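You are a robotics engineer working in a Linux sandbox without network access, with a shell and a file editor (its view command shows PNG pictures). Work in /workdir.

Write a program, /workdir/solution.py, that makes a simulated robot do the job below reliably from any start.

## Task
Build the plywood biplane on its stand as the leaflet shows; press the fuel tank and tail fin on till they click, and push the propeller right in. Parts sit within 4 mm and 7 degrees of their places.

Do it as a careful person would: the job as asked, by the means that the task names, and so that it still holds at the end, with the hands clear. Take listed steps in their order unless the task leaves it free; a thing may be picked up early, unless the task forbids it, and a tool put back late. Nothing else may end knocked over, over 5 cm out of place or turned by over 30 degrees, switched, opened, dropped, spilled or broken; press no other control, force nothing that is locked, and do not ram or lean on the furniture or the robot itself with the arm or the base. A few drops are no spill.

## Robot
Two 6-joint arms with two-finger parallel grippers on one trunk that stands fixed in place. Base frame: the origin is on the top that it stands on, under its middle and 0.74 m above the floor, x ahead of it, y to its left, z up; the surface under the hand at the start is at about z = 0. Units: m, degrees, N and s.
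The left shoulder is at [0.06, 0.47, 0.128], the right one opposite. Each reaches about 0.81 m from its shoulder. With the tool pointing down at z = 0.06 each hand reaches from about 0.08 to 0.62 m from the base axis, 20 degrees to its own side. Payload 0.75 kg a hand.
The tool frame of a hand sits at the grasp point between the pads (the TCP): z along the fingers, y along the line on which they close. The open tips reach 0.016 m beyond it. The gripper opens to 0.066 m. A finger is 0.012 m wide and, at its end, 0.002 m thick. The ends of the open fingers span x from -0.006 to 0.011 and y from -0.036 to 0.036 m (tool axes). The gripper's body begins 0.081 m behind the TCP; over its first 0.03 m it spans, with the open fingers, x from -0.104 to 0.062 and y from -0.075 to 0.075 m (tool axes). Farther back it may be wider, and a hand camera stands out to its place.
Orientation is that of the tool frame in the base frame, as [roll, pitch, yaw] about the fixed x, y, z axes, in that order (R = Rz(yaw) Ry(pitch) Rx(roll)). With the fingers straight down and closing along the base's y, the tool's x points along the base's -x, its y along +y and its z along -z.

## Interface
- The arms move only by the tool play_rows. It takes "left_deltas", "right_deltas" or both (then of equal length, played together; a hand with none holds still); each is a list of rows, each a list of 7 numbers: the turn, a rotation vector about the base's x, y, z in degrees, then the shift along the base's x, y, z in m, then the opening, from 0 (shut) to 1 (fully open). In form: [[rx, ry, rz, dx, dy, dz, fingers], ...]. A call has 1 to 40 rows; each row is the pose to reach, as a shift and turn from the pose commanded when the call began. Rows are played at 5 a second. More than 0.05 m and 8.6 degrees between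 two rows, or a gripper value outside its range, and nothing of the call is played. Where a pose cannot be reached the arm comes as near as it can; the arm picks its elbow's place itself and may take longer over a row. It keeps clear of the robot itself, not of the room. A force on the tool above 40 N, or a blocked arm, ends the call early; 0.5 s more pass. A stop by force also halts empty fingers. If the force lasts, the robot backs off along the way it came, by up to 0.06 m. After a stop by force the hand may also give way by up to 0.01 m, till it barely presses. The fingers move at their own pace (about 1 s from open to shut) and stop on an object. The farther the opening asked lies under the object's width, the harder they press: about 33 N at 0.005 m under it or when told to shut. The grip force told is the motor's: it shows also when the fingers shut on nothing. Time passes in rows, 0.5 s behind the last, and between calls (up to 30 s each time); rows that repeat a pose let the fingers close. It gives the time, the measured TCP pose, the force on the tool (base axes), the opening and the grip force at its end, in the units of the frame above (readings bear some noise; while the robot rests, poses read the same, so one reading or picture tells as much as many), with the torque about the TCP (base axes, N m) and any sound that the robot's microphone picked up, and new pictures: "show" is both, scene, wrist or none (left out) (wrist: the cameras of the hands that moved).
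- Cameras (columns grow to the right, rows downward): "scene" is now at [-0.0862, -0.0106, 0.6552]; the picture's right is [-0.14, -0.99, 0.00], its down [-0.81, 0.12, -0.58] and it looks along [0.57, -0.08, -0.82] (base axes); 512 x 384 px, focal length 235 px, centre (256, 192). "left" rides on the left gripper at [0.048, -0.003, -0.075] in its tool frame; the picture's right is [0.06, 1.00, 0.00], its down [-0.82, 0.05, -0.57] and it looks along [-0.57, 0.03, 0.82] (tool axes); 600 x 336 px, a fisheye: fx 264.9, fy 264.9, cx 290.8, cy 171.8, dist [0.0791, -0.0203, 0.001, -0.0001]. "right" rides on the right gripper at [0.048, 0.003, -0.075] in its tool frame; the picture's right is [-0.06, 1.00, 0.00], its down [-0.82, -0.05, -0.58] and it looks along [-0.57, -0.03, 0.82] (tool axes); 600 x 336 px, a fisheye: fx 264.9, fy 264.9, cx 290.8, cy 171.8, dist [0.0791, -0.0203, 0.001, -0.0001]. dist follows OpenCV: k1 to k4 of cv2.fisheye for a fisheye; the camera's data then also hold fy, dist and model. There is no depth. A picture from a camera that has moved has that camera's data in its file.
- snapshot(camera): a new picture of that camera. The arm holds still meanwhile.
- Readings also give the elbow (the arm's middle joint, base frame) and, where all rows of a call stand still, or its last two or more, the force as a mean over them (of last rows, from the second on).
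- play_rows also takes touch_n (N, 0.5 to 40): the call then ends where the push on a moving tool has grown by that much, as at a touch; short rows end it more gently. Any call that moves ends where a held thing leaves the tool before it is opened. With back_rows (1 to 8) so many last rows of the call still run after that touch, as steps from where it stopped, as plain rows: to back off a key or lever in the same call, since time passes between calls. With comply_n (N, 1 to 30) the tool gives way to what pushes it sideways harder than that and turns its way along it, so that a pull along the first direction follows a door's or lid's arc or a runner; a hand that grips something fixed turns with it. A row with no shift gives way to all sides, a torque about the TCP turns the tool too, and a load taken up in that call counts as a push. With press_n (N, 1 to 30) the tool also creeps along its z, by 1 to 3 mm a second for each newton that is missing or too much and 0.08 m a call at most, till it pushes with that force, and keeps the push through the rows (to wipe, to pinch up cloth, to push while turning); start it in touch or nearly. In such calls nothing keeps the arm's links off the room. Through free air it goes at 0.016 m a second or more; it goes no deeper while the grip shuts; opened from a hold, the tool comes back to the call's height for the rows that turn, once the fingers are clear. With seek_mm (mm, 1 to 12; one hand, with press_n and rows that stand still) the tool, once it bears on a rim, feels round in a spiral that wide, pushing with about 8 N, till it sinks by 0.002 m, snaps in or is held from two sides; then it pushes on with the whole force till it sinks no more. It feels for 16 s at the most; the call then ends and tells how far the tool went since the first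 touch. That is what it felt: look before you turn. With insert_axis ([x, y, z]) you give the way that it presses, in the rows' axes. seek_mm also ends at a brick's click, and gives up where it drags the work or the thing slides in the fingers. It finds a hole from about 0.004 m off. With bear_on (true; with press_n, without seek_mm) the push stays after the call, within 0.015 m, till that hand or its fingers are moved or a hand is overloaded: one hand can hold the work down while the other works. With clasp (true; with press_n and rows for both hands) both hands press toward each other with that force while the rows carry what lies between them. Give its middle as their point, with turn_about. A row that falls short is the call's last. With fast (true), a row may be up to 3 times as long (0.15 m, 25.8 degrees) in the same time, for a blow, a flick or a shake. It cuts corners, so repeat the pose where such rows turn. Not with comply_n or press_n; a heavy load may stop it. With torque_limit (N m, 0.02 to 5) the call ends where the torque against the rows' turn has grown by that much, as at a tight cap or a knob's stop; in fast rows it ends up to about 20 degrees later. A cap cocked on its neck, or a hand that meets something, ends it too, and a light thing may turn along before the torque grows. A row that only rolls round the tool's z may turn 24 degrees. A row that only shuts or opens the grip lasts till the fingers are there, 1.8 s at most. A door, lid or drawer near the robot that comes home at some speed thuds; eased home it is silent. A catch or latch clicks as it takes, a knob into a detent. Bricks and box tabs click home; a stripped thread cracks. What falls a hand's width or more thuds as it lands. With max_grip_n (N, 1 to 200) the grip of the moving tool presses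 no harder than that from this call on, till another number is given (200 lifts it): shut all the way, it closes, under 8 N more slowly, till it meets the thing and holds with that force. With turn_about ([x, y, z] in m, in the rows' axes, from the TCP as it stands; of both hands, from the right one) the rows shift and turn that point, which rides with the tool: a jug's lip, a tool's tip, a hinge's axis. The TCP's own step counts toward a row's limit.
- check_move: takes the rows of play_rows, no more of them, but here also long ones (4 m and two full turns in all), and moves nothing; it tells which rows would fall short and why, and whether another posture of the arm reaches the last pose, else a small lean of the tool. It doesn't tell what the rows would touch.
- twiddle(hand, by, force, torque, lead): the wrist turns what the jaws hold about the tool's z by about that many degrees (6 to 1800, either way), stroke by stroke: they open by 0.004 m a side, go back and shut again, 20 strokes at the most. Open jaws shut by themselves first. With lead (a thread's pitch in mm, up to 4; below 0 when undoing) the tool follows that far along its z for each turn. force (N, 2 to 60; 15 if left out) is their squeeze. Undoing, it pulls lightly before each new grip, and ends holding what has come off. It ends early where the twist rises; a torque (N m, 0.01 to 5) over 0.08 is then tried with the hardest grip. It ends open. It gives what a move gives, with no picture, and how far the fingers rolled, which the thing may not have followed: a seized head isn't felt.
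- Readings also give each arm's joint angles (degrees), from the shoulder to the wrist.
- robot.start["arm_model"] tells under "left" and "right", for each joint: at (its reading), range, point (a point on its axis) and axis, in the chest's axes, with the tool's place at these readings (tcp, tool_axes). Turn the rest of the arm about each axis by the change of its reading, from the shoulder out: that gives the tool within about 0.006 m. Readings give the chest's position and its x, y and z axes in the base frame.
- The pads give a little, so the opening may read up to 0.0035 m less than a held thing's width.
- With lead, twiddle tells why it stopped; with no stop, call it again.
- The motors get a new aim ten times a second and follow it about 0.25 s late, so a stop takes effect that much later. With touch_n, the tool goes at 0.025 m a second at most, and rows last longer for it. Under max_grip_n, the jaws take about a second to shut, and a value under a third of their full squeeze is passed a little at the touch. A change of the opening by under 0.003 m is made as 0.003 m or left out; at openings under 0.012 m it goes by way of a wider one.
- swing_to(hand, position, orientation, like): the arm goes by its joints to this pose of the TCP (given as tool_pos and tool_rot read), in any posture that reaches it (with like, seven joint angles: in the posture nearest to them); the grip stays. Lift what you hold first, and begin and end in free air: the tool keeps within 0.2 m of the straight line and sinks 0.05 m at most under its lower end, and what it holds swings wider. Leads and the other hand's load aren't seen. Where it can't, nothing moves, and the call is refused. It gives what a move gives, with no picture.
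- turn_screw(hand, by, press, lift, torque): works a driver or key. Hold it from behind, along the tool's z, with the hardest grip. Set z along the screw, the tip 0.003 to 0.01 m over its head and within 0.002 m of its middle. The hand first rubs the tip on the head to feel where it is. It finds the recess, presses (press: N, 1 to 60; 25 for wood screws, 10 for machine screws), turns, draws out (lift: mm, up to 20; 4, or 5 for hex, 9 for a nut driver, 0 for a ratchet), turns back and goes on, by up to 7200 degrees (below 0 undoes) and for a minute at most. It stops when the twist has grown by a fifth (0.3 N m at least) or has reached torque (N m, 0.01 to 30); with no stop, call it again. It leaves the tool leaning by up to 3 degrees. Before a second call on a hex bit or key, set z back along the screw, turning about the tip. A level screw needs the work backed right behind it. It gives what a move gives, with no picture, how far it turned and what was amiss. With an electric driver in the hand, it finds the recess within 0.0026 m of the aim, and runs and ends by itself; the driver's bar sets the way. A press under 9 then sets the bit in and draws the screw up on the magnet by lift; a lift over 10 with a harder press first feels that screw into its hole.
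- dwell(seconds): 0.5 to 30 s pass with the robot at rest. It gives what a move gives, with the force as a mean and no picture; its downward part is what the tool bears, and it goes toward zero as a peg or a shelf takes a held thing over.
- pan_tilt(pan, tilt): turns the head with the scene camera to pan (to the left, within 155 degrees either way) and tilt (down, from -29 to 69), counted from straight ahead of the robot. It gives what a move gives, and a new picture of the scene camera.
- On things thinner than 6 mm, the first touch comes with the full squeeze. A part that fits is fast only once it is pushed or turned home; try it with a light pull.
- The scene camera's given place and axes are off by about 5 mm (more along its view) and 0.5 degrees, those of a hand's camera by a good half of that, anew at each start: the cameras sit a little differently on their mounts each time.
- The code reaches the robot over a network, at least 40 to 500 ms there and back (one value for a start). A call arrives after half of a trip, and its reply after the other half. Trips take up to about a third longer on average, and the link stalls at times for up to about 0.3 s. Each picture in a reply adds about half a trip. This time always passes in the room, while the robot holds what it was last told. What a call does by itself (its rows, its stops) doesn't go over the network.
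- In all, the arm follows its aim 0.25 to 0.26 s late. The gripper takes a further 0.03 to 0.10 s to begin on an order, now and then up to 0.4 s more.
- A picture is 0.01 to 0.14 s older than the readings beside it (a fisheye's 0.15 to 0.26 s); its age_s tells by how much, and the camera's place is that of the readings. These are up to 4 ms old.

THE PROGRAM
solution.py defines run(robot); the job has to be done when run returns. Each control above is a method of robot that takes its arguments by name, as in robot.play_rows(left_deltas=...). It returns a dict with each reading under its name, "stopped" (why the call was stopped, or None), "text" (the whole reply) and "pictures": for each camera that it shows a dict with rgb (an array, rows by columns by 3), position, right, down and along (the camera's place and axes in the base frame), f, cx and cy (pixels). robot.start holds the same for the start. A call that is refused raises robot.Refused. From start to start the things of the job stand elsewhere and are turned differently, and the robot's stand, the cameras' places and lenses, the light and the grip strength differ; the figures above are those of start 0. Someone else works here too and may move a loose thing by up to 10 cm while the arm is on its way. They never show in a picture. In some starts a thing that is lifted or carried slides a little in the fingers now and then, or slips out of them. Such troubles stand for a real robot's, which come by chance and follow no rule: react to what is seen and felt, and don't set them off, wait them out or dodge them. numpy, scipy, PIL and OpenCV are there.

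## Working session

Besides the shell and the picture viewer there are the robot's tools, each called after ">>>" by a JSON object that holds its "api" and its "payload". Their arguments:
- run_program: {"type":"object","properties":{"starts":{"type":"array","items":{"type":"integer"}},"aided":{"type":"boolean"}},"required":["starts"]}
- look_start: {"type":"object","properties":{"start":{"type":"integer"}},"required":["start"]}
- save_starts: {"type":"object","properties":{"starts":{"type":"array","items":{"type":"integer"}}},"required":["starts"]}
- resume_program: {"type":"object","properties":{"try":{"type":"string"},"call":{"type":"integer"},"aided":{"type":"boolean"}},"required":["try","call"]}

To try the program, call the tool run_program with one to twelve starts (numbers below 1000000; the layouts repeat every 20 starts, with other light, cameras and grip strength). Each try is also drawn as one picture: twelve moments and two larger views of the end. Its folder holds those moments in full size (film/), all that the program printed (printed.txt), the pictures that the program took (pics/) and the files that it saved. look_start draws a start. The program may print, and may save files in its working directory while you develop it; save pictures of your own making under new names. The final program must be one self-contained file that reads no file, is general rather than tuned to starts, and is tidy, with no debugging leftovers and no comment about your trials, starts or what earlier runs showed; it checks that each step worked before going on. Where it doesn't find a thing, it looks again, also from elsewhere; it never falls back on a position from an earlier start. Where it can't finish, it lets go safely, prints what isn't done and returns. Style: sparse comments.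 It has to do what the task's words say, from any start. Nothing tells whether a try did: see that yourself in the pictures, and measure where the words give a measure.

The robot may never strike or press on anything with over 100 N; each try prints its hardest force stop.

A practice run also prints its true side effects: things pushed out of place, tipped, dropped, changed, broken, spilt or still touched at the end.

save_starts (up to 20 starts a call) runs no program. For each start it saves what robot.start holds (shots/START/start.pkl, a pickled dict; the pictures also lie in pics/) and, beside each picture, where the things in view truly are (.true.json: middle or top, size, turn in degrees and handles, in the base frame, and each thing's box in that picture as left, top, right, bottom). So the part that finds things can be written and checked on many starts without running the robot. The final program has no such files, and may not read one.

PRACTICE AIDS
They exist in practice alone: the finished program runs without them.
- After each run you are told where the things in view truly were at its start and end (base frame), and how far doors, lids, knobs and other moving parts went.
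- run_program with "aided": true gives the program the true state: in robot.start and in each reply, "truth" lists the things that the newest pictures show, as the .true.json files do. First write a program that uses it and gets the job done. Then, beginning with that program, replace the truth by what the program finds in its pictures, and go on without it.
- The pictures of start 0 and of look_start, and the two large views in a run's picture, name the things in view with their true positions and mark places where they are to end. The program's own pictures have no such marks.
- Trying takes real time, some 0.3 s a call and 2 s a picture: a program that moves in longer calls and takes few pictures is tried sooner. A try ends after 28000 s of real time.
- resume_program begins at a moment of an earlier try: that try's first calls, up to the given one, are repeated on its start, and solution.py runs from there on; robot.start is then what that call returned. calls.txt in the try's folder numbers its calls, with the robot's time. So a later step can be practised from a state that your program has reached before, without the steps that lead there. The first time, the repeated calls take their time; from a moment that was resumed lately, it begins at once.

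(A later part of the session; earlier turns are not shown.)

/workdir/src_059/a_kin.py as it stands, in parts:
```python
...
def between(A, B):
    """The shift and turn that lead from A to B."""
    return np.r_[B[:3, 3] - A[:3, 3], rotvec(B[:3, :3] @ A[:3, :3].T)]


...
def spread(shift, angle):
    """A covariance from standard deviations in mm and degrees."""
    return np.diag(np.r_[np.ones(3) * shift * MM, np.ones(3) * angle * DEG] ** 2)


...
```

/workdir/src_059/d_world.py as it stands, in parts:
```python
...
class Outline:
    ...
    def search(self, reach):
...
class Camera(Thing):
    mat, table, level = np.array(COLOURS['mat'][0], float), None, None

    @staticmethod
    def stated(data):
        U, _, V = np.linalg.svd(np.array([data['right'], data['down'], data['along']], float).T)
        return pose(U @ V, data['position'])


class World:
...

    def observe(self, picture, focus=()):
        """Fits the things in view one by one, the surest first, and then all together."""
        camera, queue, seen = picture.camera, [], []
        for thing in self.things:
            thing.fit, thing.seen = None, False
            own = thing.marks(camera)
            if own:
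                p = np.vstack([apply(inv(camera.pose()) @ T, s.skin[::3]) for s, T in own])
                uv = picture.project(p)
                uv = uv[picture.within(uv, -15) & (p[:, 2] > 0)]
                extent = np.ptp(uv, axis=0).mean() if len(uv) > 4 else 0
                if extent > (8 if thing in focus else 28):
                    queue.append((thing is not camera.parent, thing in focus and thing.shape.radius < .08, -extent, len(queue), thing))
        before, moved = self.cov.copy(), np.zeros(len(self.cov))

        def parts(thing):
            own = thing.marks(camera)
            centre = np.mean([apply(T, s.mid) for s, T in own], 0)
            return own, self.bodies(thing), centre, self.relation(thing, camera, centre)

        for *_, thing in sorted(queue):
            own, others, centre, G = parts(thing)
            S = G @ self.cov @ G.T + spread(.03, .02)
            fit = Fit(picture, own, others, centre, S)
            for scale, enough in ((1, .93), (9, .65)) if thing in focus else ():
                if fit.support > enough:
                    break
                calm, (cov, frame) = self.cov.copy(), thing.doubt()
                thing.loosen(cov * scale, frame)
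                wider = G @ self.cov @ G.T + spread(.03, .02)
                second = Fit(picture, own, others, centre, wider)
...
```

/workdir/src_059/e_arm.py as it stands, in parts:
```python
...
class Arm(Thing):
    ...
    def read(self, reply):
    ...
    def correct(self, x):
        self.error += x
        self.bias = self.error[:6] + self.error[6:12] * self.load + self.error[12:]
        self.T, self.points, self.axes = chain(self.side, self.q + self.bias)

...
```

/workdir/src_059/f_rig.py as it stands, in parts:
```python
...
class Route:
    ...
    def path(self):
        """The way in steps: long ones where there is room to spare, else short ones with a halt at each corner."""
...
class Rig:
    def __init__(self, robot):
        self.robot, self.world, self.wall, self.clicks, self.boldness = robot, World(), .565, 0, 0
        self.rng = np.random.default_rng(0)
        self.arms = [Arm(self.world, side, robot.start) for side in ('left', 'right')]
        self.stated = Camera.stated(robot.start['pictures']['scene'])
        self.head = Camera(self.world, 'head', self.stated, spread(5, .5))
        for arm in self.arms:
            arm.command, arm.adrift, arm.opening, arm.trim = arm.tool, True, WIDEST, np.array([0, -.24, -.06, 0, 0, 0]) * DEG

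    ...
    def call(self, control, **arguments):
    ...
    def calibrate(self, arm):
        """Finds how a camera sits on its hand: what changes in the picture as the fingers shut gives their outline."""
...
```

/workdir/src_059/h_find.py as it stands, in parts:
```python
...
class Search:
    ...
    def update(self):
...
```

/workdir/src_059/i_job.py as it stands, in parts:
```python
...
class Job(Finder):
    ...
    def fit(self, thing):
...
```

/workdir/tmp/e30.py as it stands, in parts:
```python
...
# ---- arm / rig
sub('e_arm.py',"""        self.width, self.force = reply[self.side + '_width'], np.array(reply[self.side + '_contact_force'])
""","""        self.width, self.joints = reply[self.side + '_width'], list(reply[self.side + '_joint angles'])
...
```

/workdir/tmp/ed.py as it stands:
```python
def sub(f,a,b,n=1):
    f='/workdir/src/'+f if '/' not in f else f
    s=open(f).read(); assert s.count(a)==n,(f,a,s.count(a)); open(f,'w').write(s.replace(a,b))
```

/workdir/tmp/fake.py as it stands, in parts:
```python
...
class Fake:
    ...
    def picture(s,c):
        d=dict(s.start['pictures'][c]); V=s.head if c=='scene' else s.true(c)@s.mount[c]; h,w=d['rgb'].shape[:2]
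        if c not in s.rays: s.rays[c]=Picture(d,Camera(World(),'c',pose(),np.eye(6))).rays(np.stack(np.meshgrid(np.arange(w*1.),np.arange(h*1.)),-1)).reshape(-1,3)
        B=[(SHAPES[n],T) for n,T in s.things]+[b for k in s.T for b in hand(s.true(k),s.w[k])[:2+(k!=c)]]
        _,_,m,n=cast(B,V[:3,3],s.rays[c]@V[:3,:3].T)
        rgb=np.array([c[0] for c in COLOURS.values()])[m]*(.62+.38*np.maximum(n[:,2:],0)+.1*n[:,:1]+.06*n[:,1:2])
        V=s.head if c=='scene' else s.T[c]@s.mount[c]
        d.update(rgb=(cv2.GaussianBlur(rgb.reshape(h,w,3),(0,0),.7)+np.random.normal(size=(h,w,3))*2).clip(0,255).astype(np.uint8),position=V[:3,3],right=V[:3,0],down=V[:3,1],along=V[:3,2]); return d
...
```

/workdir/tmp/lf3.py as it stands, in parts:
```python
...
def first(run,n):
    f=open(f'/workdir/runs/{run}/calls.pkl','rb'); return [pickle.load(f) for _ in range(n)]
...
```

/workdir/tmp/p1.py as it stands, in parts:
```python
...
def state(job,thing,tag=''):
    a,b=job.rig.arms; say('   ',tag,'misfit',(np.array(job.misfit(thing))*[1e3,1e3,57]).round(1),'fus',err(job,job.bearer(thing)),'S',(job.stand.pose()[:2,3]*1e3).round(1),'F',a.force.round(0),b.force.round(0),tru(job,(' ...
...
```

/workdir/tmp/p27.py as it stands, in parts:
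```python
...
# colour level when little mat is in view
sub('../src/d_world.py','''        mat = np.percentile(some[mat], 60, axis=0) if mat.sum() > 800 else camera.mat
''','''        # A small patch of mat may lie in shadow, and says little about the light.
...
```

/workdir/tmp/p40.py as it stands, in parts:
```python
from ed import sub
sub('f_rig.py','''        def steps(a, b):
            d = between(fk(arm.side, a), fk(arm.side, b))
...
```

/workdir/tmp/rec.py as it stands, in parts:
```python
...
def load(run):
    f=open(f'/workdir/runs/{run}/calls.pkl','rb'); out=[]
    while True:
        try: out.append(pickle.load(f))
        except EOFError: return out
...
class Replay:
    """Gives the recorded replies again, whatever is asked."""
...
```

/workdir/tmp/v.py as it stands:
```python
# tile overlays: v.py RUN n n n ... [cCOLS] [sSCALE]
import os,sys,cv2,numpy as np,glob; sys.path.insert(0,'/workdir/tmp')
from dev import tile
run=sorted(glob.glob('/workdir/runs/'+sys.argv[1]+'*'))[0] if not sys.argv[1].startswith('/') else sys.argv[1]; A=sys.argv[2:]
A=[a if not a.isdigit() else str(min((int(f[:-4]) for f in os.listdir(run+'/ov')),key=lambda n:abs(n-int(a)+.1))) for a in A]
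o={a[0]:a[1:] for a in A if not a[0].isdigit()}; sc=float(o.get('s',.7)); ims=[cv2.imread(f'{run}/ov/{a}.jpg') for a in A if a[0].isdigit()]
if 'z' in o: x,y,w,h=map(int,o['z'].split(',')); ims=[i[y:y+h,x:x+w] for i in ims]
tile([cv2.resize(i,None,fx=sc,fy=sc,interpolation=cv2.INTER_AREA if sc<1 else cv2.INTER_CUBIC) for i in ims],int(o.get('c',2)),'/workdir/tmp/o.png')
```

```bash
cd /workdir && cat tmp/rec.py | cut -c1-200; sed -n 60,120p tmp/devjob.py | cut -c1-220; cat tmp/dev_solution.py; grep -l "Replay" tmp/*.py | head; ls runs/*/calls.pkl | wc -l; ls runs/*/calls.pkl | cut -d_ -f1 | uniq -c | tr '\n' ' '
```

```text
import pickle, time, atexit
class Rec:
    """Records all calls and replies (dev only)."""
    def __init__(s,robot): s.r=robot; s.start=robot.start; s.Refused=robot.Refused; s.f=open('calls.pkl','wb'); pickle.dump(('start',{},robot.start),s.f); s.n=0; s.last=robot.start; s.truth=robot.star
    def __getattr__(s,k):
        def f(**kw):
            r=getattr(s.r,k)(**kw); s.n+=1; s.last=r; pickle.dump((k,kw,r),s.f); s.f.flush()
            if r.get('truth'): s.truth=r['truth']
            return r
        return f
def load(run):
    f=open(f'/workdir/runs/{run}/calls.pkl','rb'); out=[]
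    while True:
        try: out.append(pickle.load(f))
        except EOFError: return out
def extra(r): return ' | '.join(l for l in r['text'].split('\n') if not l.startswith(('left_','right_','chest','head','t:','left joints','right joints')))
class End(BaseException): pass
class Replay:
    """Gives the recorded replies again, whatever is asked."""
    class Refused(Exception): pass
    def __init__(s,run): s.C=load(run); s.start=s.C[0][2]; s.n=0
    def __getattr__(s,k):
        def f(**kw):
            s.n+=1
            if s.n>=len(s.C) or s.C[s.n][0]!=k: raise End('call %d %s'%(s.n,k))
            return s.C[s.n][2]
        return f
    return begin(robot,min(states,key=far))
def resumed(robot,run,k,n,step=None):
    """State k of a run, replayed up to its call n; then the real robot takes over."""
    R=Replay(run); job=begin(R,'%s/state_%s.pkl'%(run,k)); R.n=ST['n0']; R.C=R.C[:n+1]; F={}
    wrap(Fitting,'__init__',lambda r,s,*a:F.update(f=s))
    cmd={}
    wrap(Rig,'play',lambda r,rig,arm,*a,**k:cmd.update({arm:arm.command}))
    try: (step or (lambda j:j.fit(j.parts[k])))(job)
    except End: pass
    ST['n0']=n; ST['rec']=job.rig.robot=Rec(robot); return job,F.get('f')
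def side_view(rig,b,point,azs,dists=(.16,.19,.22),elevs=(10,20,30)):
    obst=rig.world.bodies(b); C=[]
    for az,roll,up,elev,dist in itertools.product(azs,(0,180),(-15,0,15),elevs,dists):
        d=rz(az*DEG)@ry(elev*DEG)@X; d2=rz(az*DEG)@ry((elev+up)*DEG)@X; right=unit(np.cross(d2,Z)); R=np.c_[right,np.cross(d2,right),d2]@rz(roll*DEG)
        Tt=pose(R,point-d*dist)@inv(b.camera.T); q=ik(b.side,Tt)
        if reachable(q) and rig.room(b,q,obst,.03,partner=rig.other(b).q)>.014: C.append((.2*abs(q[3])+.2*abs(q[5])+abs(up)*.01+elev*.03+dist*20,(az,elev,dist),Tt))
    c=min(C,key=lambda c:c[0]); rig.travel(b,c[2]); return c[1]
def tru(job,names=('lower wing','fuselage','wing strut','upper wing')):
    T=ST['rec'].truth or []
    return ' '.join('%s z%s t%d'%(t['name'][:3],[round(z*1e3) for z in t['foot_top_z']],t['tilt']) for n in names for t in T if t['name']==n)
def errs(job,P): return ' '.join('%s%s'%(p.name[:2],err(job,p)[[0,2,4,5]]) for p in P)
def named(cls,name):
    wrap(cls,name,before=lambda s,*a,**k:say(' >',name,*[getattr(x,'name',x) for x in a]))
for n in('recover','put_down','press','search','look_over','move_aside','drag','reseat'): named(Job,n)
wrap(Job,'centre',before=lambda s,t,a:say(' > centre',t.name,len(a)))
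wrap(Fitting,'withdraw',lambda r,s:say(' > withdraw',s.thing.name,'' if r else 'STUCK'))
wrap(Job,'audit',lambda r,s,t:say(' audit' if t in s.done else ' > AUDIT FAILED',t.name,err(s,t)))
wrap(Finder,'inspect',lambda r,s,t,*a,**k:t is s.stand and len(s.done)==10 and say('  offsets',' '.join('%s%s'%(p.name[:2],(s.offset(p)*1e3).round(1)) for p in s.done[4:])))
wrap(Job,'misfit',lambda r,s,t:ST.update(mis=r))
wrap(Finder,'inspect',lambda r,s,t,*a,**k:t.name in PARTS and t.parent is s.bearer(t) and say('   misfit',t.name,(np.array(s.misfit(t))*[1e3,1e3,57,57]).round(1)))
_T=Trouble.__init__
def _ti(s,*a): Exception.__init__(s,*a); ST['rec'] and say(' TROUBLE',*a)
Trouble.__init__=_ti
wrap(Job,'fit',lambda r,s,t:(say('DONE',t.name,err(s,t),'clicks',s.rig.clicks),save(s,len(s.done))))
def stop(r,s,t):
    if ST['last']<10 and len(s.done)>=ST['last']: raise End
wrap(Job,'fit',stop); ST['last']=10
def main(job,first=0,last=10):
    i_job.print=lambda *a:isinstance(a[0],Trouble) or say(' TROUBLE other',traceback.format_exc()[-700:])
    try:
        if not job.done and not ST['n0']: job.persist(lambda _:job.survey(),job.parts[0],3); ST['S0']=job.stand.pose(); save(job,0)
        ST["last"]=last; job.build()
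    except End: pass
    except Exception: say(traceback.format_exc()); print(traceback.format_exc()[-200:])
    job.wind_up()
    say('END',len(job.done),' '.join('%s%s'%(p.name[:2],err(job,p)[:3]) for p in job.done))
    say('cpu',time.process_time(),ST['cpu']); print('done',len(job.done))
def _sw(s):
    t,j=s.offset(s.fuselage,np.array([(0,68,20),(0,-29,0)])*MM); return 'tail %.1f lift %.1f'%(t[0]*1e3,j[2]*1e3)
wrap(Job,'askew',lambda r,s:r and say(' > askew',_sw(s)))
wrap(Job,'true_up',before=lambda s,t:len(s.done)<10 and say(' > true_up',len(s.done)))
wrap(Fitting,'look',lambda r,s,*a,**k:len(s.job.done)>6 and say('      sway',_sw(s.job)))
wrap(Job,'rake',lambda r,s,t,a,w:r and say(' > raked',(w*1e3).round()))
wrap(Job,'tow',lambda r,s,t,a,w:r and say(' > towed',(w*1e3).round()))
import sys; sys.path[:0]=['/workdir/tmp']
from devjob import *
def run(robot):
    main(begin(robot))
tmp/devjob.py
tmp/h1.py
tmp/rec.py
tmp/rel.py
tmp/rel2.py
tmp/smoke.py
tmp/t22.py
tmp/t24.py
tmp/t30.py
tmp/t34.py
78
      1 runs/050      12 runs/051       1 runs/052       1 runs/053      12 runs/054       1 runs/055      12 runs/056       1 runs/057       1 runs/058      12 runs/059      12 runs/061      12 runs/062 
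```

```bash
cd /workdir/tmp && python3 - <<'EOF'
from ed import sub
sub('d_world.py','''    mat, table, level = np.array(COLOURS['mat'][0], float), None, None
''','''    mat, table, level, proven = np.array(COLOURS['mat'][0], float), None, None, False
''')
sub('d_world.py','''    def observe(self, picture, focus=()):
        """Fits the things in view one by one, the surest first, and then all together."""
        camera, queue, seen = picture.camera, [], []
        for thing in self.things:
''','''    def state(self):
        return self.cov.copy(), [vars(thing).copy() for thing in self.things]

    def restore(self, state):
        self.cov = state[0].copy()
        for thing, values in zip(self.things, state[1]):
            vars(thing).update(values)

    def in_view(self, picture, focus):
        """The things that a picture should show, the surest to be fitted first."""
        camera, queue = picture.camera, []
        for thing in self.things:
''')
sub('d_world.py','''        before, moved = self.cov.copy(), np.zeros(len(self.cov))

''','''        return [thing for *_, thing in sorted(queue)]

    def observe(self, picture, focus=()):
        """Learns from a picture. A wrong first match misleads all others, so till a camera has had a telling one, each thing has a turn to lead."""
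        camera, queue, results = picture.camera, self.in_view(picture, focus), []
        start, own, room = self.state(), [t for t in queue if t is camera.parent], [t for t in queue if t is not camera.parent]
        for k in range(max(len(room), 1)):
            self.restore(start)
            self.match(picture, own + room[k:] + room[:k], focus)
            results.append((sum(t.fit.count * (t.fit.support - .4) for t in room if t.seen), self.state()))
            camera.proven |= results[-1][0] > 120
            if camera.proven:
                return
        self.restore(max(results, key=lambda r: r[0])[1] if focus else start)
        if not focus:
            self.match(picture, own, focus)

    def match(self, picture, queue, focus):
        """Fits things one by one, and then all together."""
        camera, seen, before, moved = picture.camera, [], self.cov.copy(), np.zeros(len(self.cov))

''')
sub('d_world.py','''        for *_, thing in sorted(queue):
            own, others, centre, G = parts(thing)
            S =''','''        for thing in queue:
            own, others, centre, G = parts(thing)
            S =''')
sub('e_arm.py','''        self.error += x
''','''        self.error = self.error + x
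''')
sub('f_rig.py','''        self.head = Camera(self.world, 'head', self.stated, spread(5, .5))
''','''        self.head = Camera(self.world, 'head', self.stated, spread(5, .5))
        self.head.proven = True
''')
EOF
cd /workdir && cat > tmp/t60.py <<'EOF'
import sys,os,glob; sys.path[:0]=['/workdir/src','/workdir/tmp']
from i_job import *
from rec import *
import rec,pickle
def head(run,n=24):
    f=open(f'/workdir/runs/{run}/calls.pkl','rb'); return [pickle.load(f) for _ in range(n)]
rec.load=head
M=World.match; LOG=[]
def match(s,p,q,f):
    M(s,p,q,f); LOG.append('%d'%sum(t.fit.count*(t.fit.support-.4) for t in q if t.seen and t is not p.camera.parent))
World.match=match
L=Rig.look
def look(s,arm,*f):
    LOG.append('|'+arm.side[0]+'*'*bool(f)); r=L(s,arm,*f); LOG.append('ok' if arm.camera.proven else '--'); return r
Rig.look=look
Rig.travel=lambda s,arm,T:s.call('play_rows')
for run in sys.argv[1:]:
    run=run.split('/')[-1]; LOG.clear(); R=Replay(run); job=Job(R)
    try:
        for arm in job.rig.arms: job.rig.calibrate(arm)
    except End as e: LOG.append(str(e))
    fin=sorted(glob.glob(f'/workdir/runs/{run}/state_3.pkl'))
    ref=pickle.load(open(fin[0],'rb'))[1].rig.arms if fin else None
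    d=''
    if ref:
        for a,b in zip(job.rig.arms,ref):
            T=fk(a.side,a.q+b.error[:6]+b.error[6:12]*a.load); e=between(a.T,T); d+=' %s %.0fmm %.1fdeg'%(a.side[0],norm(e[:3])*1e3,norm(e[3:])/DEG)
    print(run,' '.join(LOG),d,flush=True)
EOF
export OMP_NUM_THREADS=1; (timeout 550 python3 tmp/t60.py runs/062_* runs/059_* runs/051_* > /tmp/a.txt 2>&1 &) ; timeout 550 python3 tmp/t60.py runs/061_* runs/056_* runs/054_* > /tmp/b.txt 2>&1; sleep 15; cat /tmp/a.txt /tmp/b.txt | sed 's/_start/ /' | cut -c1-100
```

```text
062 389 |l 226 ok |r 379 ok  l 1mm 0.6deg r 1mm 0.6deg
062 390 |l 226 ok |r 331 ok  l 2mm 0.3deg r 3mm 0.3deg
062 391 |l 157 ok |r 245 ok  l 1mm 0.3deg r 1mm 0.5deg
062 392 |l 164 ok |r 422 ok  l 2mm 0.4deg r 1mm 0.4deg
062 393 |l 169 ok |r 218 ok  l 2mm 0.5deg r 2mm 0.3deg
062 394 |l 23 238 ok |r 398 ok  l 21mm 2.3deg r 10mm 2.6deg
062 395 |l 164 ok |r 334 ok  l 1mm 0.2deg r 2mm 0.3deg
062 396 |l 226 ok |r 379 ok  l 3mm 0.1deg r 2mm 0.1deg
062 397 |l 211 ok |r 347 ok  l 4mm 0.4deg r 2mm 0.5deg
062 398 |l 268 ok |r 247 ok  l 1mm 0.2deg r 2mm 0.1deg
062 399 |l 107 130 ok |r 230 ok  l 2mm 0.5deg r 1mm 0.1deg
062 400 |l 193 ok |r 190 ok  l 3mm 0.6deg r 2mm 0.5deg
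059 353 |l 146 ok |r 228 ok 
059 354 |l 235 ok |r 416 ok 
059 355 |l 197 ok |r 203 ok 
059 356 |l 303 ok |r 311 ok 
059 357 |l 299 ok |r 300 ok 
059 358 |l 277 ok |r 246 ok 
059 359 |l 180 ok |r 162 ok 
059 360 |l 174 ok |r 208 ok 
059 361 |l 246 ok |r 308 ok 
059 362 |l 169 ok |r 191 ok 
059 363 |l 223 ok |r 31 31 0 -- 
059 364 |l 212 ok |r 83 81 81 69 0 -- 
051 304 |l 278 ok |r 327 ok 
051 307 |l 284 ok |r 391 ok 
051 308 |l 238 ok |r 249 ok 
051 310 |l 294 ok |r 195 ok 
051 312 |l 252 ok |r 410 ok 
051 313 |l 160 ok |r 78 77 77 0 -- 
051 315 |l 196 ok |r 290 ok 
051 316 |l 205 ok |r 416 ok 
051 317 |l 262 ok |r 361 ok 
051 319 |l 60 113 171 ok |r 204 ok 
051 320 |l 188 ok |r 237 ok 
051 321 |l 263 ok |r 320 ok 
061 377 |l 225 ok |r 360 ok  l 2mm 0.2deg r 5mm 0.1deg
061 378 |l 271 ok |r 255 ok  l 1mm 0.3deg r 1mm 0.3deg
061 379 |l 199 ok |r 130 ok  l 1mm 0.9deg r 6mm 0.5deg
061 380 |l 183 ok |r 62 75 75 62 0 --  l 4mm 0.6deg r 3mm 4.8deg
061 381 |l 255 ok |r 316 ok  l 3mm 0.3deg r 5mm 0.2deg
061 382 |l 149 ok |r 193 ok  l 3mm 0.5deg r 3mm 0.1deg
061 383 |l 139 ok |r 32 32 0 --  l 1mm 0.3deg r 5mm 1.7deg
061 384 |l 209 ok |r 222 ok  l 2mm 0.4deg r 1mm 0.4deg
061 385 |l 265 ok |r 372 ok  l 2mm 0.6deg r 3mm 0.7deg
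061 386 |l 244 ok |r 334 ok  l 0mm 0.2deg r 2mm 0.1deg
061 387 |l 227 ok |r 362 ok  l 2mm 0.4deg r 1mm 0.4deg
061 388 |l 208 ok |r 192 ok  l 2mm 0.2deg r 2mm 0.4deg
056 341 |l 246 ok |r 265 ok 
056 342 |l 175 ok |r 170 ok 
056 343 |l 187 ok |r 33 33 0 -- 
056 344 |l 230 ok |r 322 ok 
056 345 |l 298 ok |r 217 ok 
056 346 |l 286 ok |r 361 ok 
056 347 |l 308 ok |r 401 ok 
056 348 |l 194 ok |r 233 ok 
056 349 |l 209 ok |r 376 ok 
056 350 |l 246 ok |r 314 ok 
056 351 |l 128 ok |r 55 57 57 0 -- 
056 352 |l 165 ok |r 372 ok 
054 322 |l 177 ok |r 184 ok 
054 323 |l 203 ok |r 33 33 0 -- 
054 324 |l 199 ok |r 316 ok 
054 325 |l 261 ok |r 333 ok 
054 326 |l 252 ok |r 350 ok 
054 329 |l 201 ok |r 229 ok 
054 331 |l 156 ok |r 94 98 98 21 0 -- 
054 332 |l 245 ok |r 354 ok 
054 334 |l 298 ok |r 337 ok 
054 338 |l 247 ok |r 255 ok 
054 339 |l 81 81 141 ok |r 166 ok 
054 340 |l 174 ok |r 78 89 89 26 26 0 -- 
```

```bash
cd /workdir/tmp && python3 - <<'EOF'
from ed import sub
sub('d_world.py','''        for k in range(max(len(room), 1)):
            self.restore(start)
            self.match(picture, own + room[k:] + room[:k], focus)
            results.append((sum(t.fit.count * (t.fit.support - .4) for t in room if t.seen), self.state()))
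            camera.proven |= results[-1][0] > 120
            if camera.proven:
                return
        self.restore(max(results, key=lambda r: r[0])[1] if focus else start)
        if not focus:
            self.match(picture, own, focus)
''','''        if camera.proven or not room:
            return self.match(picture, queue, focus)
        for k in range(len(room)):
            self.match(picture, own + room[k:] + room[:k], focus)
            results.append((sum(t.fit.count * (t.fit.support - .4) for t in room if t.seen), self.state()))
            self.restore(start)
        score, best = max(results, key=lambda r: r[0])
        if score > 120 or focus:
            self.restore(best)
        else:
            self.match(picture, own, focus)
        camera.proven = score > 120
''')
EOF
cd /workdir; export OMP_NUM_THREADS=1; time python3 tmp/t60.py runs/062_start394 runs/062_start399 runs/061_start380 runs/061_start379 runs/062_start400 | cut -c1-170; W=150 bash tmp/ll.sh 062_start399 160 345 | grep -E 'stage|plan|took|>|TROUBLE|DONE' | head -60
```

```text
062_start394 |l 23 238 212 215 200 ok |r 398 397 379 392 388 384 407 398 3 402 ok  l 21mm 2.3deg r 10mm 2.6deg
062_start399 |l 107 130 203 198 199 107 ok |r 227 223 204 224 224 224 208 222 226 227 ok  l 3mm 0.5deg r 1mm 0.1deg
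061_start380 |l 183 203 193 188 190 ok |r 70 75 75 70 0 --  l 4mm 0.6deg r 3mm 4.8deg
061_start379 |l 199 119 199 197 200 ok |r 171 168 168 175 175 124 146 ok  l 2mm 0.7deg r 1mm 0.1deg
062_start400 |l 193 202 188 190 182 ok |r 189 198 189 192 192 192 192 89 ok  l 3mm 0.5deg r 2mm 0.5deg
161 stage [2.6 2.6 14. 1. 0. 0. 0.] seen [2. 0.2 27.6] rot [-0.9 3. -0.] S [274.4 -48.1]
163 stage [2.6 2.6 14. 1. 0. 0. 0.] seen [2.7 1.5 8.7] rot [-1. 2.6 -0.] S [274.4 -48.]
165 stage [2.6 2.6 4. 1. 0. 0. 0.] seen [1.2 3. 1.5] rot [-1. 2.6 0.] S [274.4 -48.1]
167 stage [2.6 2.6 4. 1. 0. 0. 0.] seen [3.1 1.8 3.4] rot [-1.3 2.2 0.] S [274.4 -48.1]
170 stage [-0.6 -0.6 -2.5 1. -0.2 -0.2 -2.] seen [0.4 2.5 -2.4] rot [-0.2 -3.7 1.8] S [273.4 -49.4]
172 stage [-1.8 -2.6 -2.5 1. -0.2 -0.2 -2.] seen [0.4 2.2 -2.6] rot [0.5 -4.1 1.8] S [273.7 -51.]
174 stage [-3. -4.6 -2.5 1. -0.2 -0.2 -2.] seen [0.5 1.6 -2.3] rot [0.2 -3.6 2.7] S [274.4 -52.1]
176 stage [-4.3 -6.6 -2.5 1. -0.2 -0.2 -2.] seen [0.6 1.6 -2.3] rot [-0.4 -2.8 3.2] S [275.2 -52.7]
178 stage [0.3 0.8 -2.8 0. -0.1 -0.1 -2.] seen [-2.4 1.6 -0.9] rot [2. -1.6 0.5] S [275.1 -50.2]
180 stage [-0. 0. 10. 0. 0. 0. 0.] seen [0.4 -0.2 13.1] rot [0.1 0.1 -0.5] S [275.3 -50.6]
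180 > withdraw strut 
182 stage [2.6 -2.6 14. 1. 0. 0. 0.] seen [2.1 -1. 8.3] rot [-4.7 3.4 -0.5] S [275.3 -50.6]
184 stage [2.6 -2.6 4. 1. 0. 0. 0.] seen [1.2 -1.7 5.] rot [1.3 2.2 -0.] S [275.3 -50.5]
186 stage [2.6 -2.6 4. 1. 0. 0. 0.] seen [2.9 -2.6 4.5] rot [1.2 1.9 -0.] S [275.3 -50.5]
189 stage [-0.6 0.6 -2.5 1. -0.2 0.2 -2.] seen [0.1 -0.3 -0.9] rot [2.4 -4.6 -2.1] S [274.7 -52.1]
191 stage [-1.5 1.7 -2.5 1. -0.2 0.2 -2.] seen [-0.3 -0. -0.3] rot [3.4 -4.6 -2.] S [273.9 -52.3]
193 stage [-2. 2.5 -2.5 1. -0.2 0.2 -2.] seen [-0.2 0.2 0.1] rot [3.5 -4.9 -2.1] S [273.5 -53.2]
195 stage [-2.6 3.2 -2.5 1. -0.2 0.2 -2.] seen [-0.8 1. 1.5] rot [4.3 -5. -1.3] S [273. -54.8]
197 stage [-0. 0. 10. 0. 0. 0. 0.] seen [-0.8 4. 6.1] rot [-2.2 7.4 -0.7] S [274.7 -53.]
197 > withdraw strut 
199 stage [-2.6 -2.6 14. 1. 0. 0. 0.] seen [-2.4 -1.8 16.4] rot [-1.5 2.2 0.1] S [274.8 -53.1]
201 stage [-2.6 -2.6 4. 1. 0. 0. 0.] seen [-2.5 -2.1 1.] rot [-1. -0.6 -0.4] S [274.8 -53.]
204 stage [0.6 0.6 -2.5 1. 0.2 0.2 -2.] seen [-7.5 4. 1.9] rot [0.3 -11.4 0.7] S [273.9 -49.7]
206 TROUBLE the lower wing is not where it should be
206 > recover strut
208 462 > look_over
211 plan strut 0.7 [('right', 6, [0.0, -3.0, 30.0], [0.0, -0.2, -1.0])]
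213 stage [2.6 -2.6 14. 1. 0. 0. 0.] seen [7.9 -3.6 27.6] rot [-0.2 10.8 0.8] S [269.7 -66.8]
215 stage [2.6 -2.6 14. 1. 0. 0. 0.] seen [5.1 -2.3 11.5] rot [1.4 2.1 0.3] S [269.7 -66.8]
217 stage [2.6 -2.6 4. 1. 0. 0. 0.] seen [4.7 -3.9 3.7] rot [1.3 2. -0.2] S [269.7 -66.7]
219 stage [2.6 -2.6 4. 1. 0. 0. 0.] seen [5.4 -3. 3.6] rot [1.2 1.8 0.2] S [269.7 -66.6]
221 stage [2.6 -2.6 4. 1. 0. 0. 0.] seen [3.4 -2.6 3.4] rot [1.4 2.1 0.1] S [269.7 -66.6]
224 stage [-0.6 0.6 -2.5 1. -0.2 0.2 -2.] seen [0.2 -0.1 -1.7] rot [2.1 -1.4 -1.6] S [268.3 -68.]
226 stage [-1.6 1.5 -2.5 1. -0.2 0.2 -2.] seen [-0.1 0. -1.3] rot [2.6 -1.4 -1.6] S [267.6 -69.1]
228 stage [-2.4 2.3 -2.5 1. -0.2 0.2 -2.] seen [-0.1 0. -1.] rot [2.9 -1.3 -1.2] S [267.4 -70.3]
230 stage [-3.1 3.1 -2.5 1. -0.2 0.2 -2.] seen [0. 0. -0.9] rot [3. 0.1 -1.2] S [267.2 -70.4]
232 stage [0. 0. -1.4 0. -0.1 0.1 -2.] seen [-3.2 3. 1.8] rot [-1.2 -0.5 0.4] S [268.7 -68.2]
234 stage [-0. 0. 10. 0. 0. 0. 0.] seen [-0.7 1. 8.7] rot [0.4 0.3 -0.5] S [269.3 -68.3]
234 > withdraw strut 
236 stage [2.6 2.6 14. 1. 0. 0. 0.] seen [4.7 2.6 10.1] rot [-1.2 2.4 0.2] S [269.3 -68.2]
238 stage [2.6 2.6 4. 1. 0. 0. 0.] seen [4.2 2.3 5.9] rot [-1.3 2. 0.] S [269.3 -68.3]
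240 stage [2.6 2.6 4. 1. 0. 0. 0.] seen [2.2 1.4 3.9] rot [-1.2 2. 0.] S [269.2 -68.3]
243 stage [-0.6 -0.6 -2.5 1. -0.2 -0.2 -2.] seen [-0.5 2.6 -0.2] rot [-1.1 -2.5 0.5] S [269.1 -69.6]
245 stage [-0.9 -2.6 -2.5 1. -0.2 -0.2 -2.] seen [-0.5 2.7 0.1] rot [-1.9 -2. 0.6] S [270.3 -70.2]
247 stage [-1.2 -4.6 -2.5 1. -0.2 -0.2 -2.] seen [-0.4 2.7 0.4] rot [-2.9 -2.2 0.9] S [270.5 -70.6]
249 stage [-1.6 -6.6 -2.5 1. -0.2 -0.2 -2.] seen [-0.3 2.5 0.3] rot [-3. -2.7 1.] S [270.1 -71.1]
251 stage [-0. 0. 10. 0. 0. 0. 0.] seen [-2.3 -3.7 10.8] rot [2.3 5.2 0.9] S [269.5 -68.9]
251 > withdraw strut 
253 stage [-2.6 -2.6 14. 1. 0. 0. 0.] seen [-2.9 -2. 12.8] rot [-1.3 2.6 0.3] S [269.5 -68.9]
255 stage [-2.6 -2.6 4. 1. 0. 0. 0.] seen [-3.2 -1.3 0.7] rot [-1.3 2.7 0.1] S [269.4 -68.9]
257 stage [-2.6 -2.6 4. 1. 0. 0. 0.] seen [-2.8 -2.3 4.] rot [-1.7 2.5 0.1] S [269.4 -68.9]
260 stage [0.6 0.6 -2.5 1. 0.2 0.2 -2.] seen [0. -0.1 -1.3] rot [-0.8 1.7 -0.3] S [269.2 -68.7]
262 stage [1.4 1.5 -2.5 1. 0.2 0.2 -2.] seen [0.4 0.6 0.2] rot [0.1 0.7 -0.8] S [269. -68.8]
264 stage [1.8 1.7 -2.5 1. 0.2 0.2 -2.] seen [0.4 0.7 0.3] rot [-0.8 1.3 -1.2] S [269.4 -68.9]
266 stage [2.2 1.8 -2.5 1. 0.2 0.2 -2.] seen [0.2 -0.3 -1.1] rot [-0.5 0.6 -1.] S [268.9 -68.9]
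268 stage [0.1 -0.2 -1.6 0. 0.1 0.1 -2.] seen [-0.4 0.4 0.5] rot [0.5 -4.2 0.1] S [268.8 -68.8]
270 stage [-0. 0. 10. 0. 0. 0. 0.] seen [-0.6 0.1 9.4] rot [-0.1 0.1 -0.8] S [269.3 -68.8]
270 > withdraw strut 
272 stage [2.6 2.6 14. 1. 0. 0. 0.] seen [2.8 2.1 11.6] rot [-1. 2.4 0.] S [269.3 -68.7]
274 stage [2.6 2.6 4. 1. 0. 0. 0.] seen [3. 3.5 3.3] rot [-1.1 2.1 0.] S [269.3 -68.7]
real	0m20.983s
user	0m20.213s
sys	0m0.372s
```

```bash
cd /workdir && grep -E "plan strut|took strut|DONE strut" runs/062_start399/log.txt runs/061_start379/log.txt runs/059_start359/log.txt | cut -c6-170; python3 tmp/v.py 062_start399 167 176 195 204 249 268 c2 s0.8
```

```text
062_start399/log.txt:148 0  plan strut 0.4  [('right', 6, [0.0, 0.0, 32.0], [0.0, 0.3, -1.0])]
062_start399/log.txt:157 362  took strut w 5.4 [ 0.   0.1  1.2  0.1  0.  -0.4]
062_start399/log.txt:159 0  plan strut 0.4  [('right', 6, [0.0, 0.0, 33.0], [0.0, 0.3, -1.0])]
062_start399/log.txt:211 0  plan strut 0.7  [('right', 6, [0.0, -3.0, 30.0], [0.0, -0.2, -1.0])]
062_start399/log.txt:311 0  plan strut 0.2  [('right', 6, [0.0, 1.0, 35.0], [-0.0, -0.3, -1.0])]
062_start399/log.txt:345 0 DONE strut [-0.6  0.5 -0.2  0.   0.3  0.5] clicks 0
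062_start399/log.txt:348 0  plan strut 0.3  [('right', 36, [0.0, 0.0, 52.0], [0.0, 0.0, -1.0])]
062_start399/log.txt:357 753  took strut w 34.8 [ 0.1 -0.   0.3  0.2  0.1 -0.2]
062_start399/log.txt:359 0  plan strut 0.3  [('right', 36, [0.0, -0.0, 52.0], [-0.0, -0.0, -1.0])]
062_start399/log.txt:374 0 DONE strut [ 0.4 -3.5  0.2  0.1  0.1  2.1] clicks 0
061_start379/log.txt:151 0  plan strut 0.4  [('right', 6, [0.0, 0.0, 32.0], [0.0, 0.3, -1.0])]
061_start379/log.txt:160 343  took strut w 5.5 [-0.  -0.6 -0.8  0.  -0.1  0.1]
061_start379/log.txt:162 0  plan strut 0.3  [('right', 6, [-0.0, 1.0, 29.0], [-0.0, 0.2, -1.0])]
061_start379/log.txt:246 0  plan strut 0.3  [('right', 6, [-0.0, -1.0, 28.0], [0.0, -0.1, -1.0])]
061_start379/log.txt:283 0 DONE strut [-0.8  1.4  1.4 -0.6 -0.3  0.3] clicks 0
061_start379/log.txt:286 0  plan strut 0.3  [('right', 36, [0.0, 0.0, 52.0], [0.0, 0.0, -1.0])]
061_start379/log.txt:294 588  took strut w 34.8 [-0.6 -0.1  0.1  0.1  0.1  0.4]
061_start379/log.txt:296 0  plan strut 0.3  [('right', 36, [-1.0, -0.0, 52.0], [-0.0, -0.0, -1.0])]
061_start379/log.txt:313 0 DONE strut [-0.1 -0.6  0.   0.1  0.3  0.5] clicks 0
059_start359/log.txt:151 0  plan strut 0.4  [('right', 6, [0.0, 0.0, 32.0], [0.0, 0.3, -1.0])]
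059_start359/log.txt:159 341  took strut w 5.4 [ 0.   0.6 -0.1  0.1 -0.  -0.1]
059_start359/log.txt:161 0  plan strut 0.5  [('right', 6, [0.0, 3.0, 29.0], [-0.0, 0.2, -1.0])]
059_start359/log.txt:195 0 DONE strut [-0.5  0.7 -1.9  1.5 -0.2  1.5] clicks 0
059_start359/log.txt:198 0  plan strut 0.3  [('right', 36, [0.0, 0.0, 52.0], [0.0, 0.0, -1.0])]
059_start359/log.txt:206 433  took strut w 34.8 [-0.8 -0.   0.9  0.3  0.3  0.1]
059_start359/log.txt:208 0  plan strut 0.3  [('right', 36, [-1.0, -0.0, 53.0], [-0.0, -0.0, -1.0])]
059_start359/log.txt:223 0 DONE strut [ 0.2 -1.8  0.1  0.  -0.2  1.2] clicks 0
```

View /workdir/tmp/o.png

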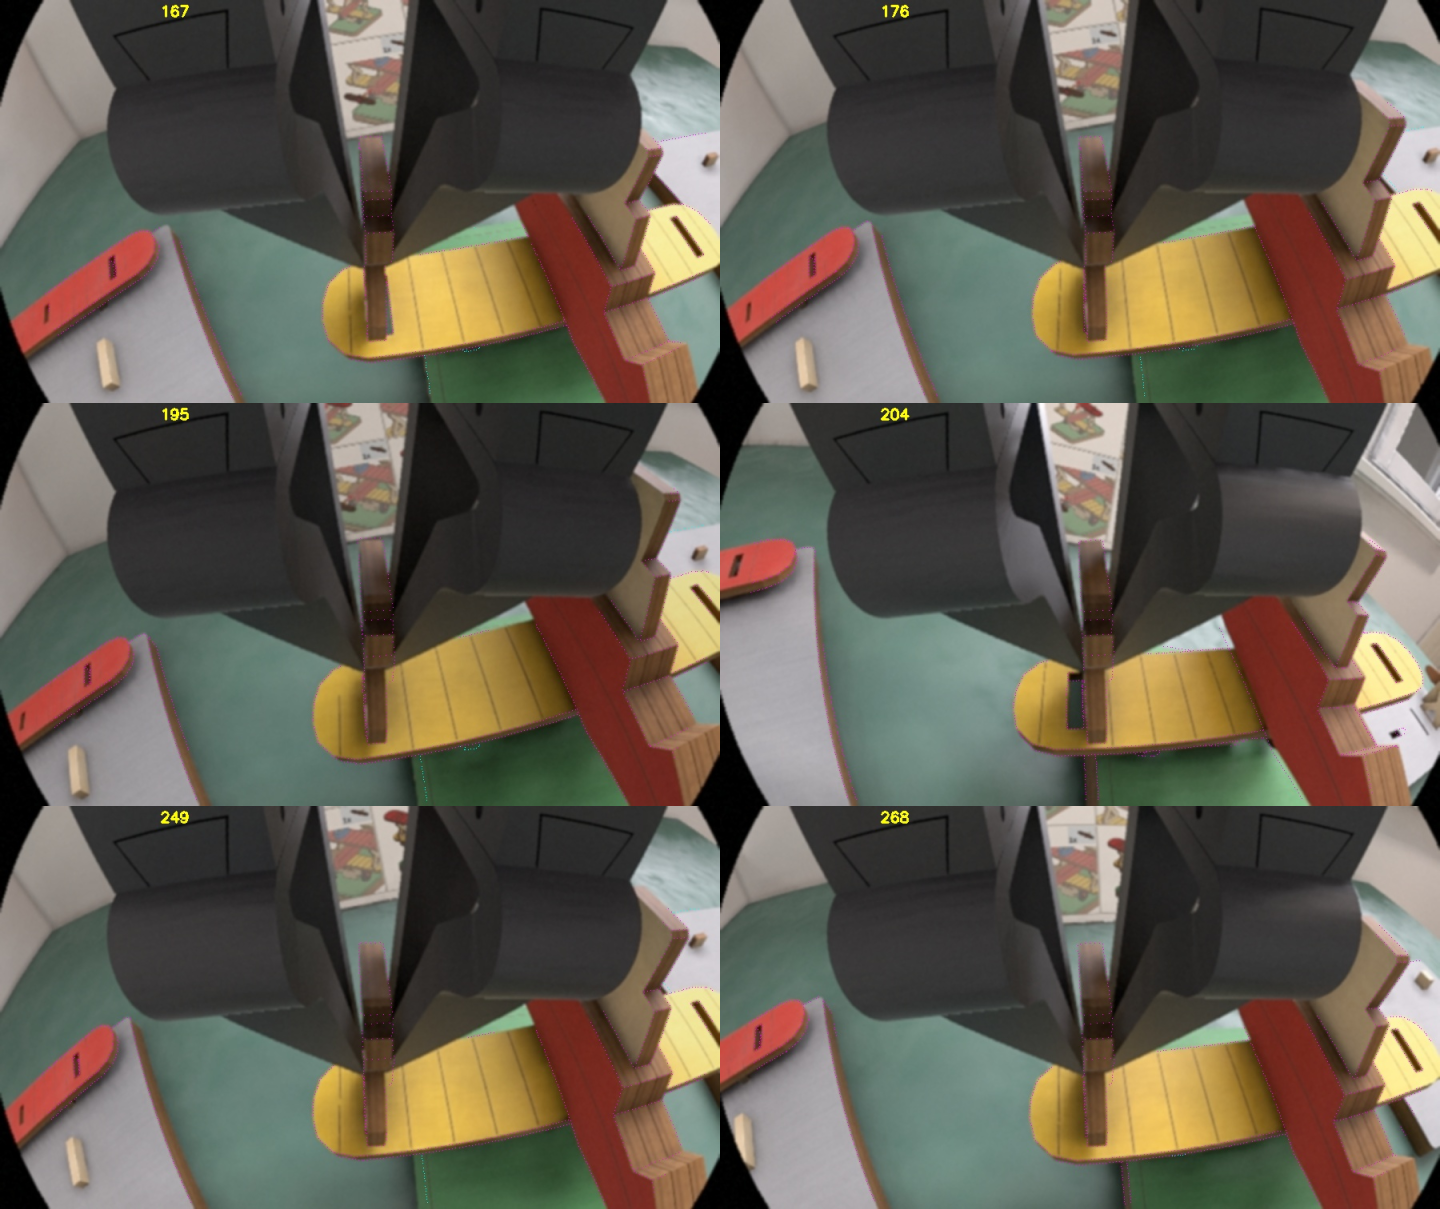

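```bash
cd /workdir && cat > tmp/sst.py <<'EOF'
import glob,re,collections,numpy as np
S=collections.defaultdict(list)
for f in sorted(glob.glob('runs/0[3-6]*/log.txt')):
    if int(f[5:8])<37: continue
    L=open(f).read().split('\n'); cur=None; k=0
    if not any('saved 0' in l for l in L): continue
    for l in L:
        m=re.search(r"plan strut [\d.]+ +\[\('(\w+)', (\d+), \[([^\]]*)\], \[([^\]]*)\]\)\]",l)
        if m and (cur is None or not cur['st']): cur=dict(arm=m[1],w=int(m[2]),z=float(m[3].split(',')[2]),a=[float(x) for x in m[4].split(',')],wd=0,tr=0,st=0,run=f[5:17],k=k,S=[],first=None)
        if cur and ' stage ' in l:
            cur['st']+=1; cur['S'].append([float(x) for x in re.search(r'S \[([^\]]*)\]',l)[1].split()])
            g=[float(x) for x in re.search(r'stage \[([^\]]*)\]',l)[1].split()]
            if cur['first'] is None: cur['first']=(int(np.sign(g[0])),int(np.sign(g[1])))
        if cur and 'withdraw strut' in l: cur['wd']+=1
        if cur and 'TROUBLE' in l: cur['tr']+=1
        if cur and ('DONE strut' in l or ' END ' in l):
            if cur['S']:
                cur['mv']=np.ptp(cur['S'],axis=0).max()
                S[(cur['w'],10*round(cur['z']/10) if cur['w']!=6 else 32 if 22<cur['z']<44 else 54,k,cur['arm'])].append(cur)
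            cur=None; k+=1
for key,v in sorted(S.items()):
    print(key,len(v),'first-try %.2f'%np.mean([c['wd']+c['tr']==0 for c in v]),'withdraws %.2f'%np.mean([c['wd'] for c in v]),'troubles %.2f'%np.mean([c['tr']>0 for c in v]),'moved %.1f'%np.mean([min(c['mv'],30) for c in v]))
lay=collections.defaultdict(list)
for key,v in S.items():
    for c in v: lay[(int(c['run'][9:])%20,c['k'])].append(c)
for key,v in sorted(lay.items()):
    if np.mean([c['wd']+c['tr']==0 for c in v])<.75: print(key,' '.join('%s%d/%d:%d+%d'%(c['arm'][0],c['w'],c['z'],c['wd'],c['tr']) for c in v))
EOF
python3 tmp/sst.py
```

```text
(6, 32, 0, 'right') 125 first-try 0.89 withdraws 0.23 troubles 0.02 moved 1.7
(6, 32, 1, 'left') 1 first-try 1.00 withdraws 0.00 troubles 0.00 moved 0.7
(6, 32, 1, 'right') 8 first-try 1.00 withdraws 0.00 troubles 0.00 moved 0.8
(6, 54, 0, 'right') 1 first-try 1.00 withdraws 0.00 troubles 0.00 moved 2.3
(6, 54, 1, 'right') 16 first-try 0.56 withdraws 0.69 troubles 0.12 moved 2.6
(36, 50, 0, 'right') 29 first-try 0.79 withdraws 0.03 troubles 0.21 moved 3.1
(36, 50, 1, 'right') 128 first-try 0.93 withdraws 0.02 troubles 0.07 moved 0.8
(36, 60, 1, 'right') 1 first-try 1.00 withdraws 0.00 troubles 0.00 moved 1.1
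(1, 1) r36/52:0+2 r36/52:0+0 r36/52:1+1 r36/52:0+0 r36/51:0+2 r36/53:0+0 r36/52:0+1 r36/52:0+1
(2, 1) r6/54:0+0 r6/55:5+1 r6/56:0+0 r6/54:0+0 r6/54:1+0 r6/54:0+11 r6/54:1+0 r6/54:2+0
(5, 1) r6/56:0+0 r6/54:1+0 r6/54:0+0 r6/56:0+0 r6/55:0+0 r6/55:1+0 r6/54:0+0
(14, 0) r36/52:0+0 r36/53:0+0 r36/52:0+1 r36/52:0+2 r36/51:0+1 r36/52:0+0 r36/52:0+15
(16, 1) r36/53:0+1 r36/52:0+0 r36/52:0+2 r36/52:0+0 r36/52:0+1 l6/31:0+0
(19, 0) r6/32:0+0 r6/33:0+0 r6/29:1+0 r6/33:0+0 r6/32:0+0 r6/33:1+0 r6/30:0+0 r6/32:1+0 r6/29:1+0 r6/29:7+1 r6/33:8+2
```

```bash
cd /workdir && ls && df -h . | tail -1 && ls runs | tail -5 && wc -l src/*.py && cat tmp/bundle.py && cat solution.py
```

```text
lib
pics
runs
shots
solution.py
src
src_023
src_026
src_033
src_035
src_037
src_040
src_042
src_046
src_047
src_050
src_053
src_055
src_059
start0
tmp
/dev/vda        252G   39G   43G  48% /
062_start396
062_start397
062_start398
062_start399
062_start400
   136 src/a_kin.py
   160 src/b_geo.py
    85 src/c_parts.py
   382 src/d_world.py
    52 src/e_arm.py
   255 src/f_rig.py
   266 src/g_plan.py
   380 src/h_find.py
   768 src/i_job.py
  2484 total
import glob,re,sys
out=''
for f in sorted(glob.glob('/workdir/src/[a-i]_*.py')):
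    s=open(f).read(); s=re.sub(r'^from [a-i]_\w+ import \*\n','',s); out+=('\n\n' if out else '')+s.rstrip('\n')+'\n'
open(sys.argv[1] if len(sys.argv)>1 else '/workdir/solution.py','w').write(out); print(len(out.split('\n')),'lines')
import sys; sys.path[:0]=['/workdir/tmp']
from devjob import *
def run(robot):
    main(begin(robot))
```

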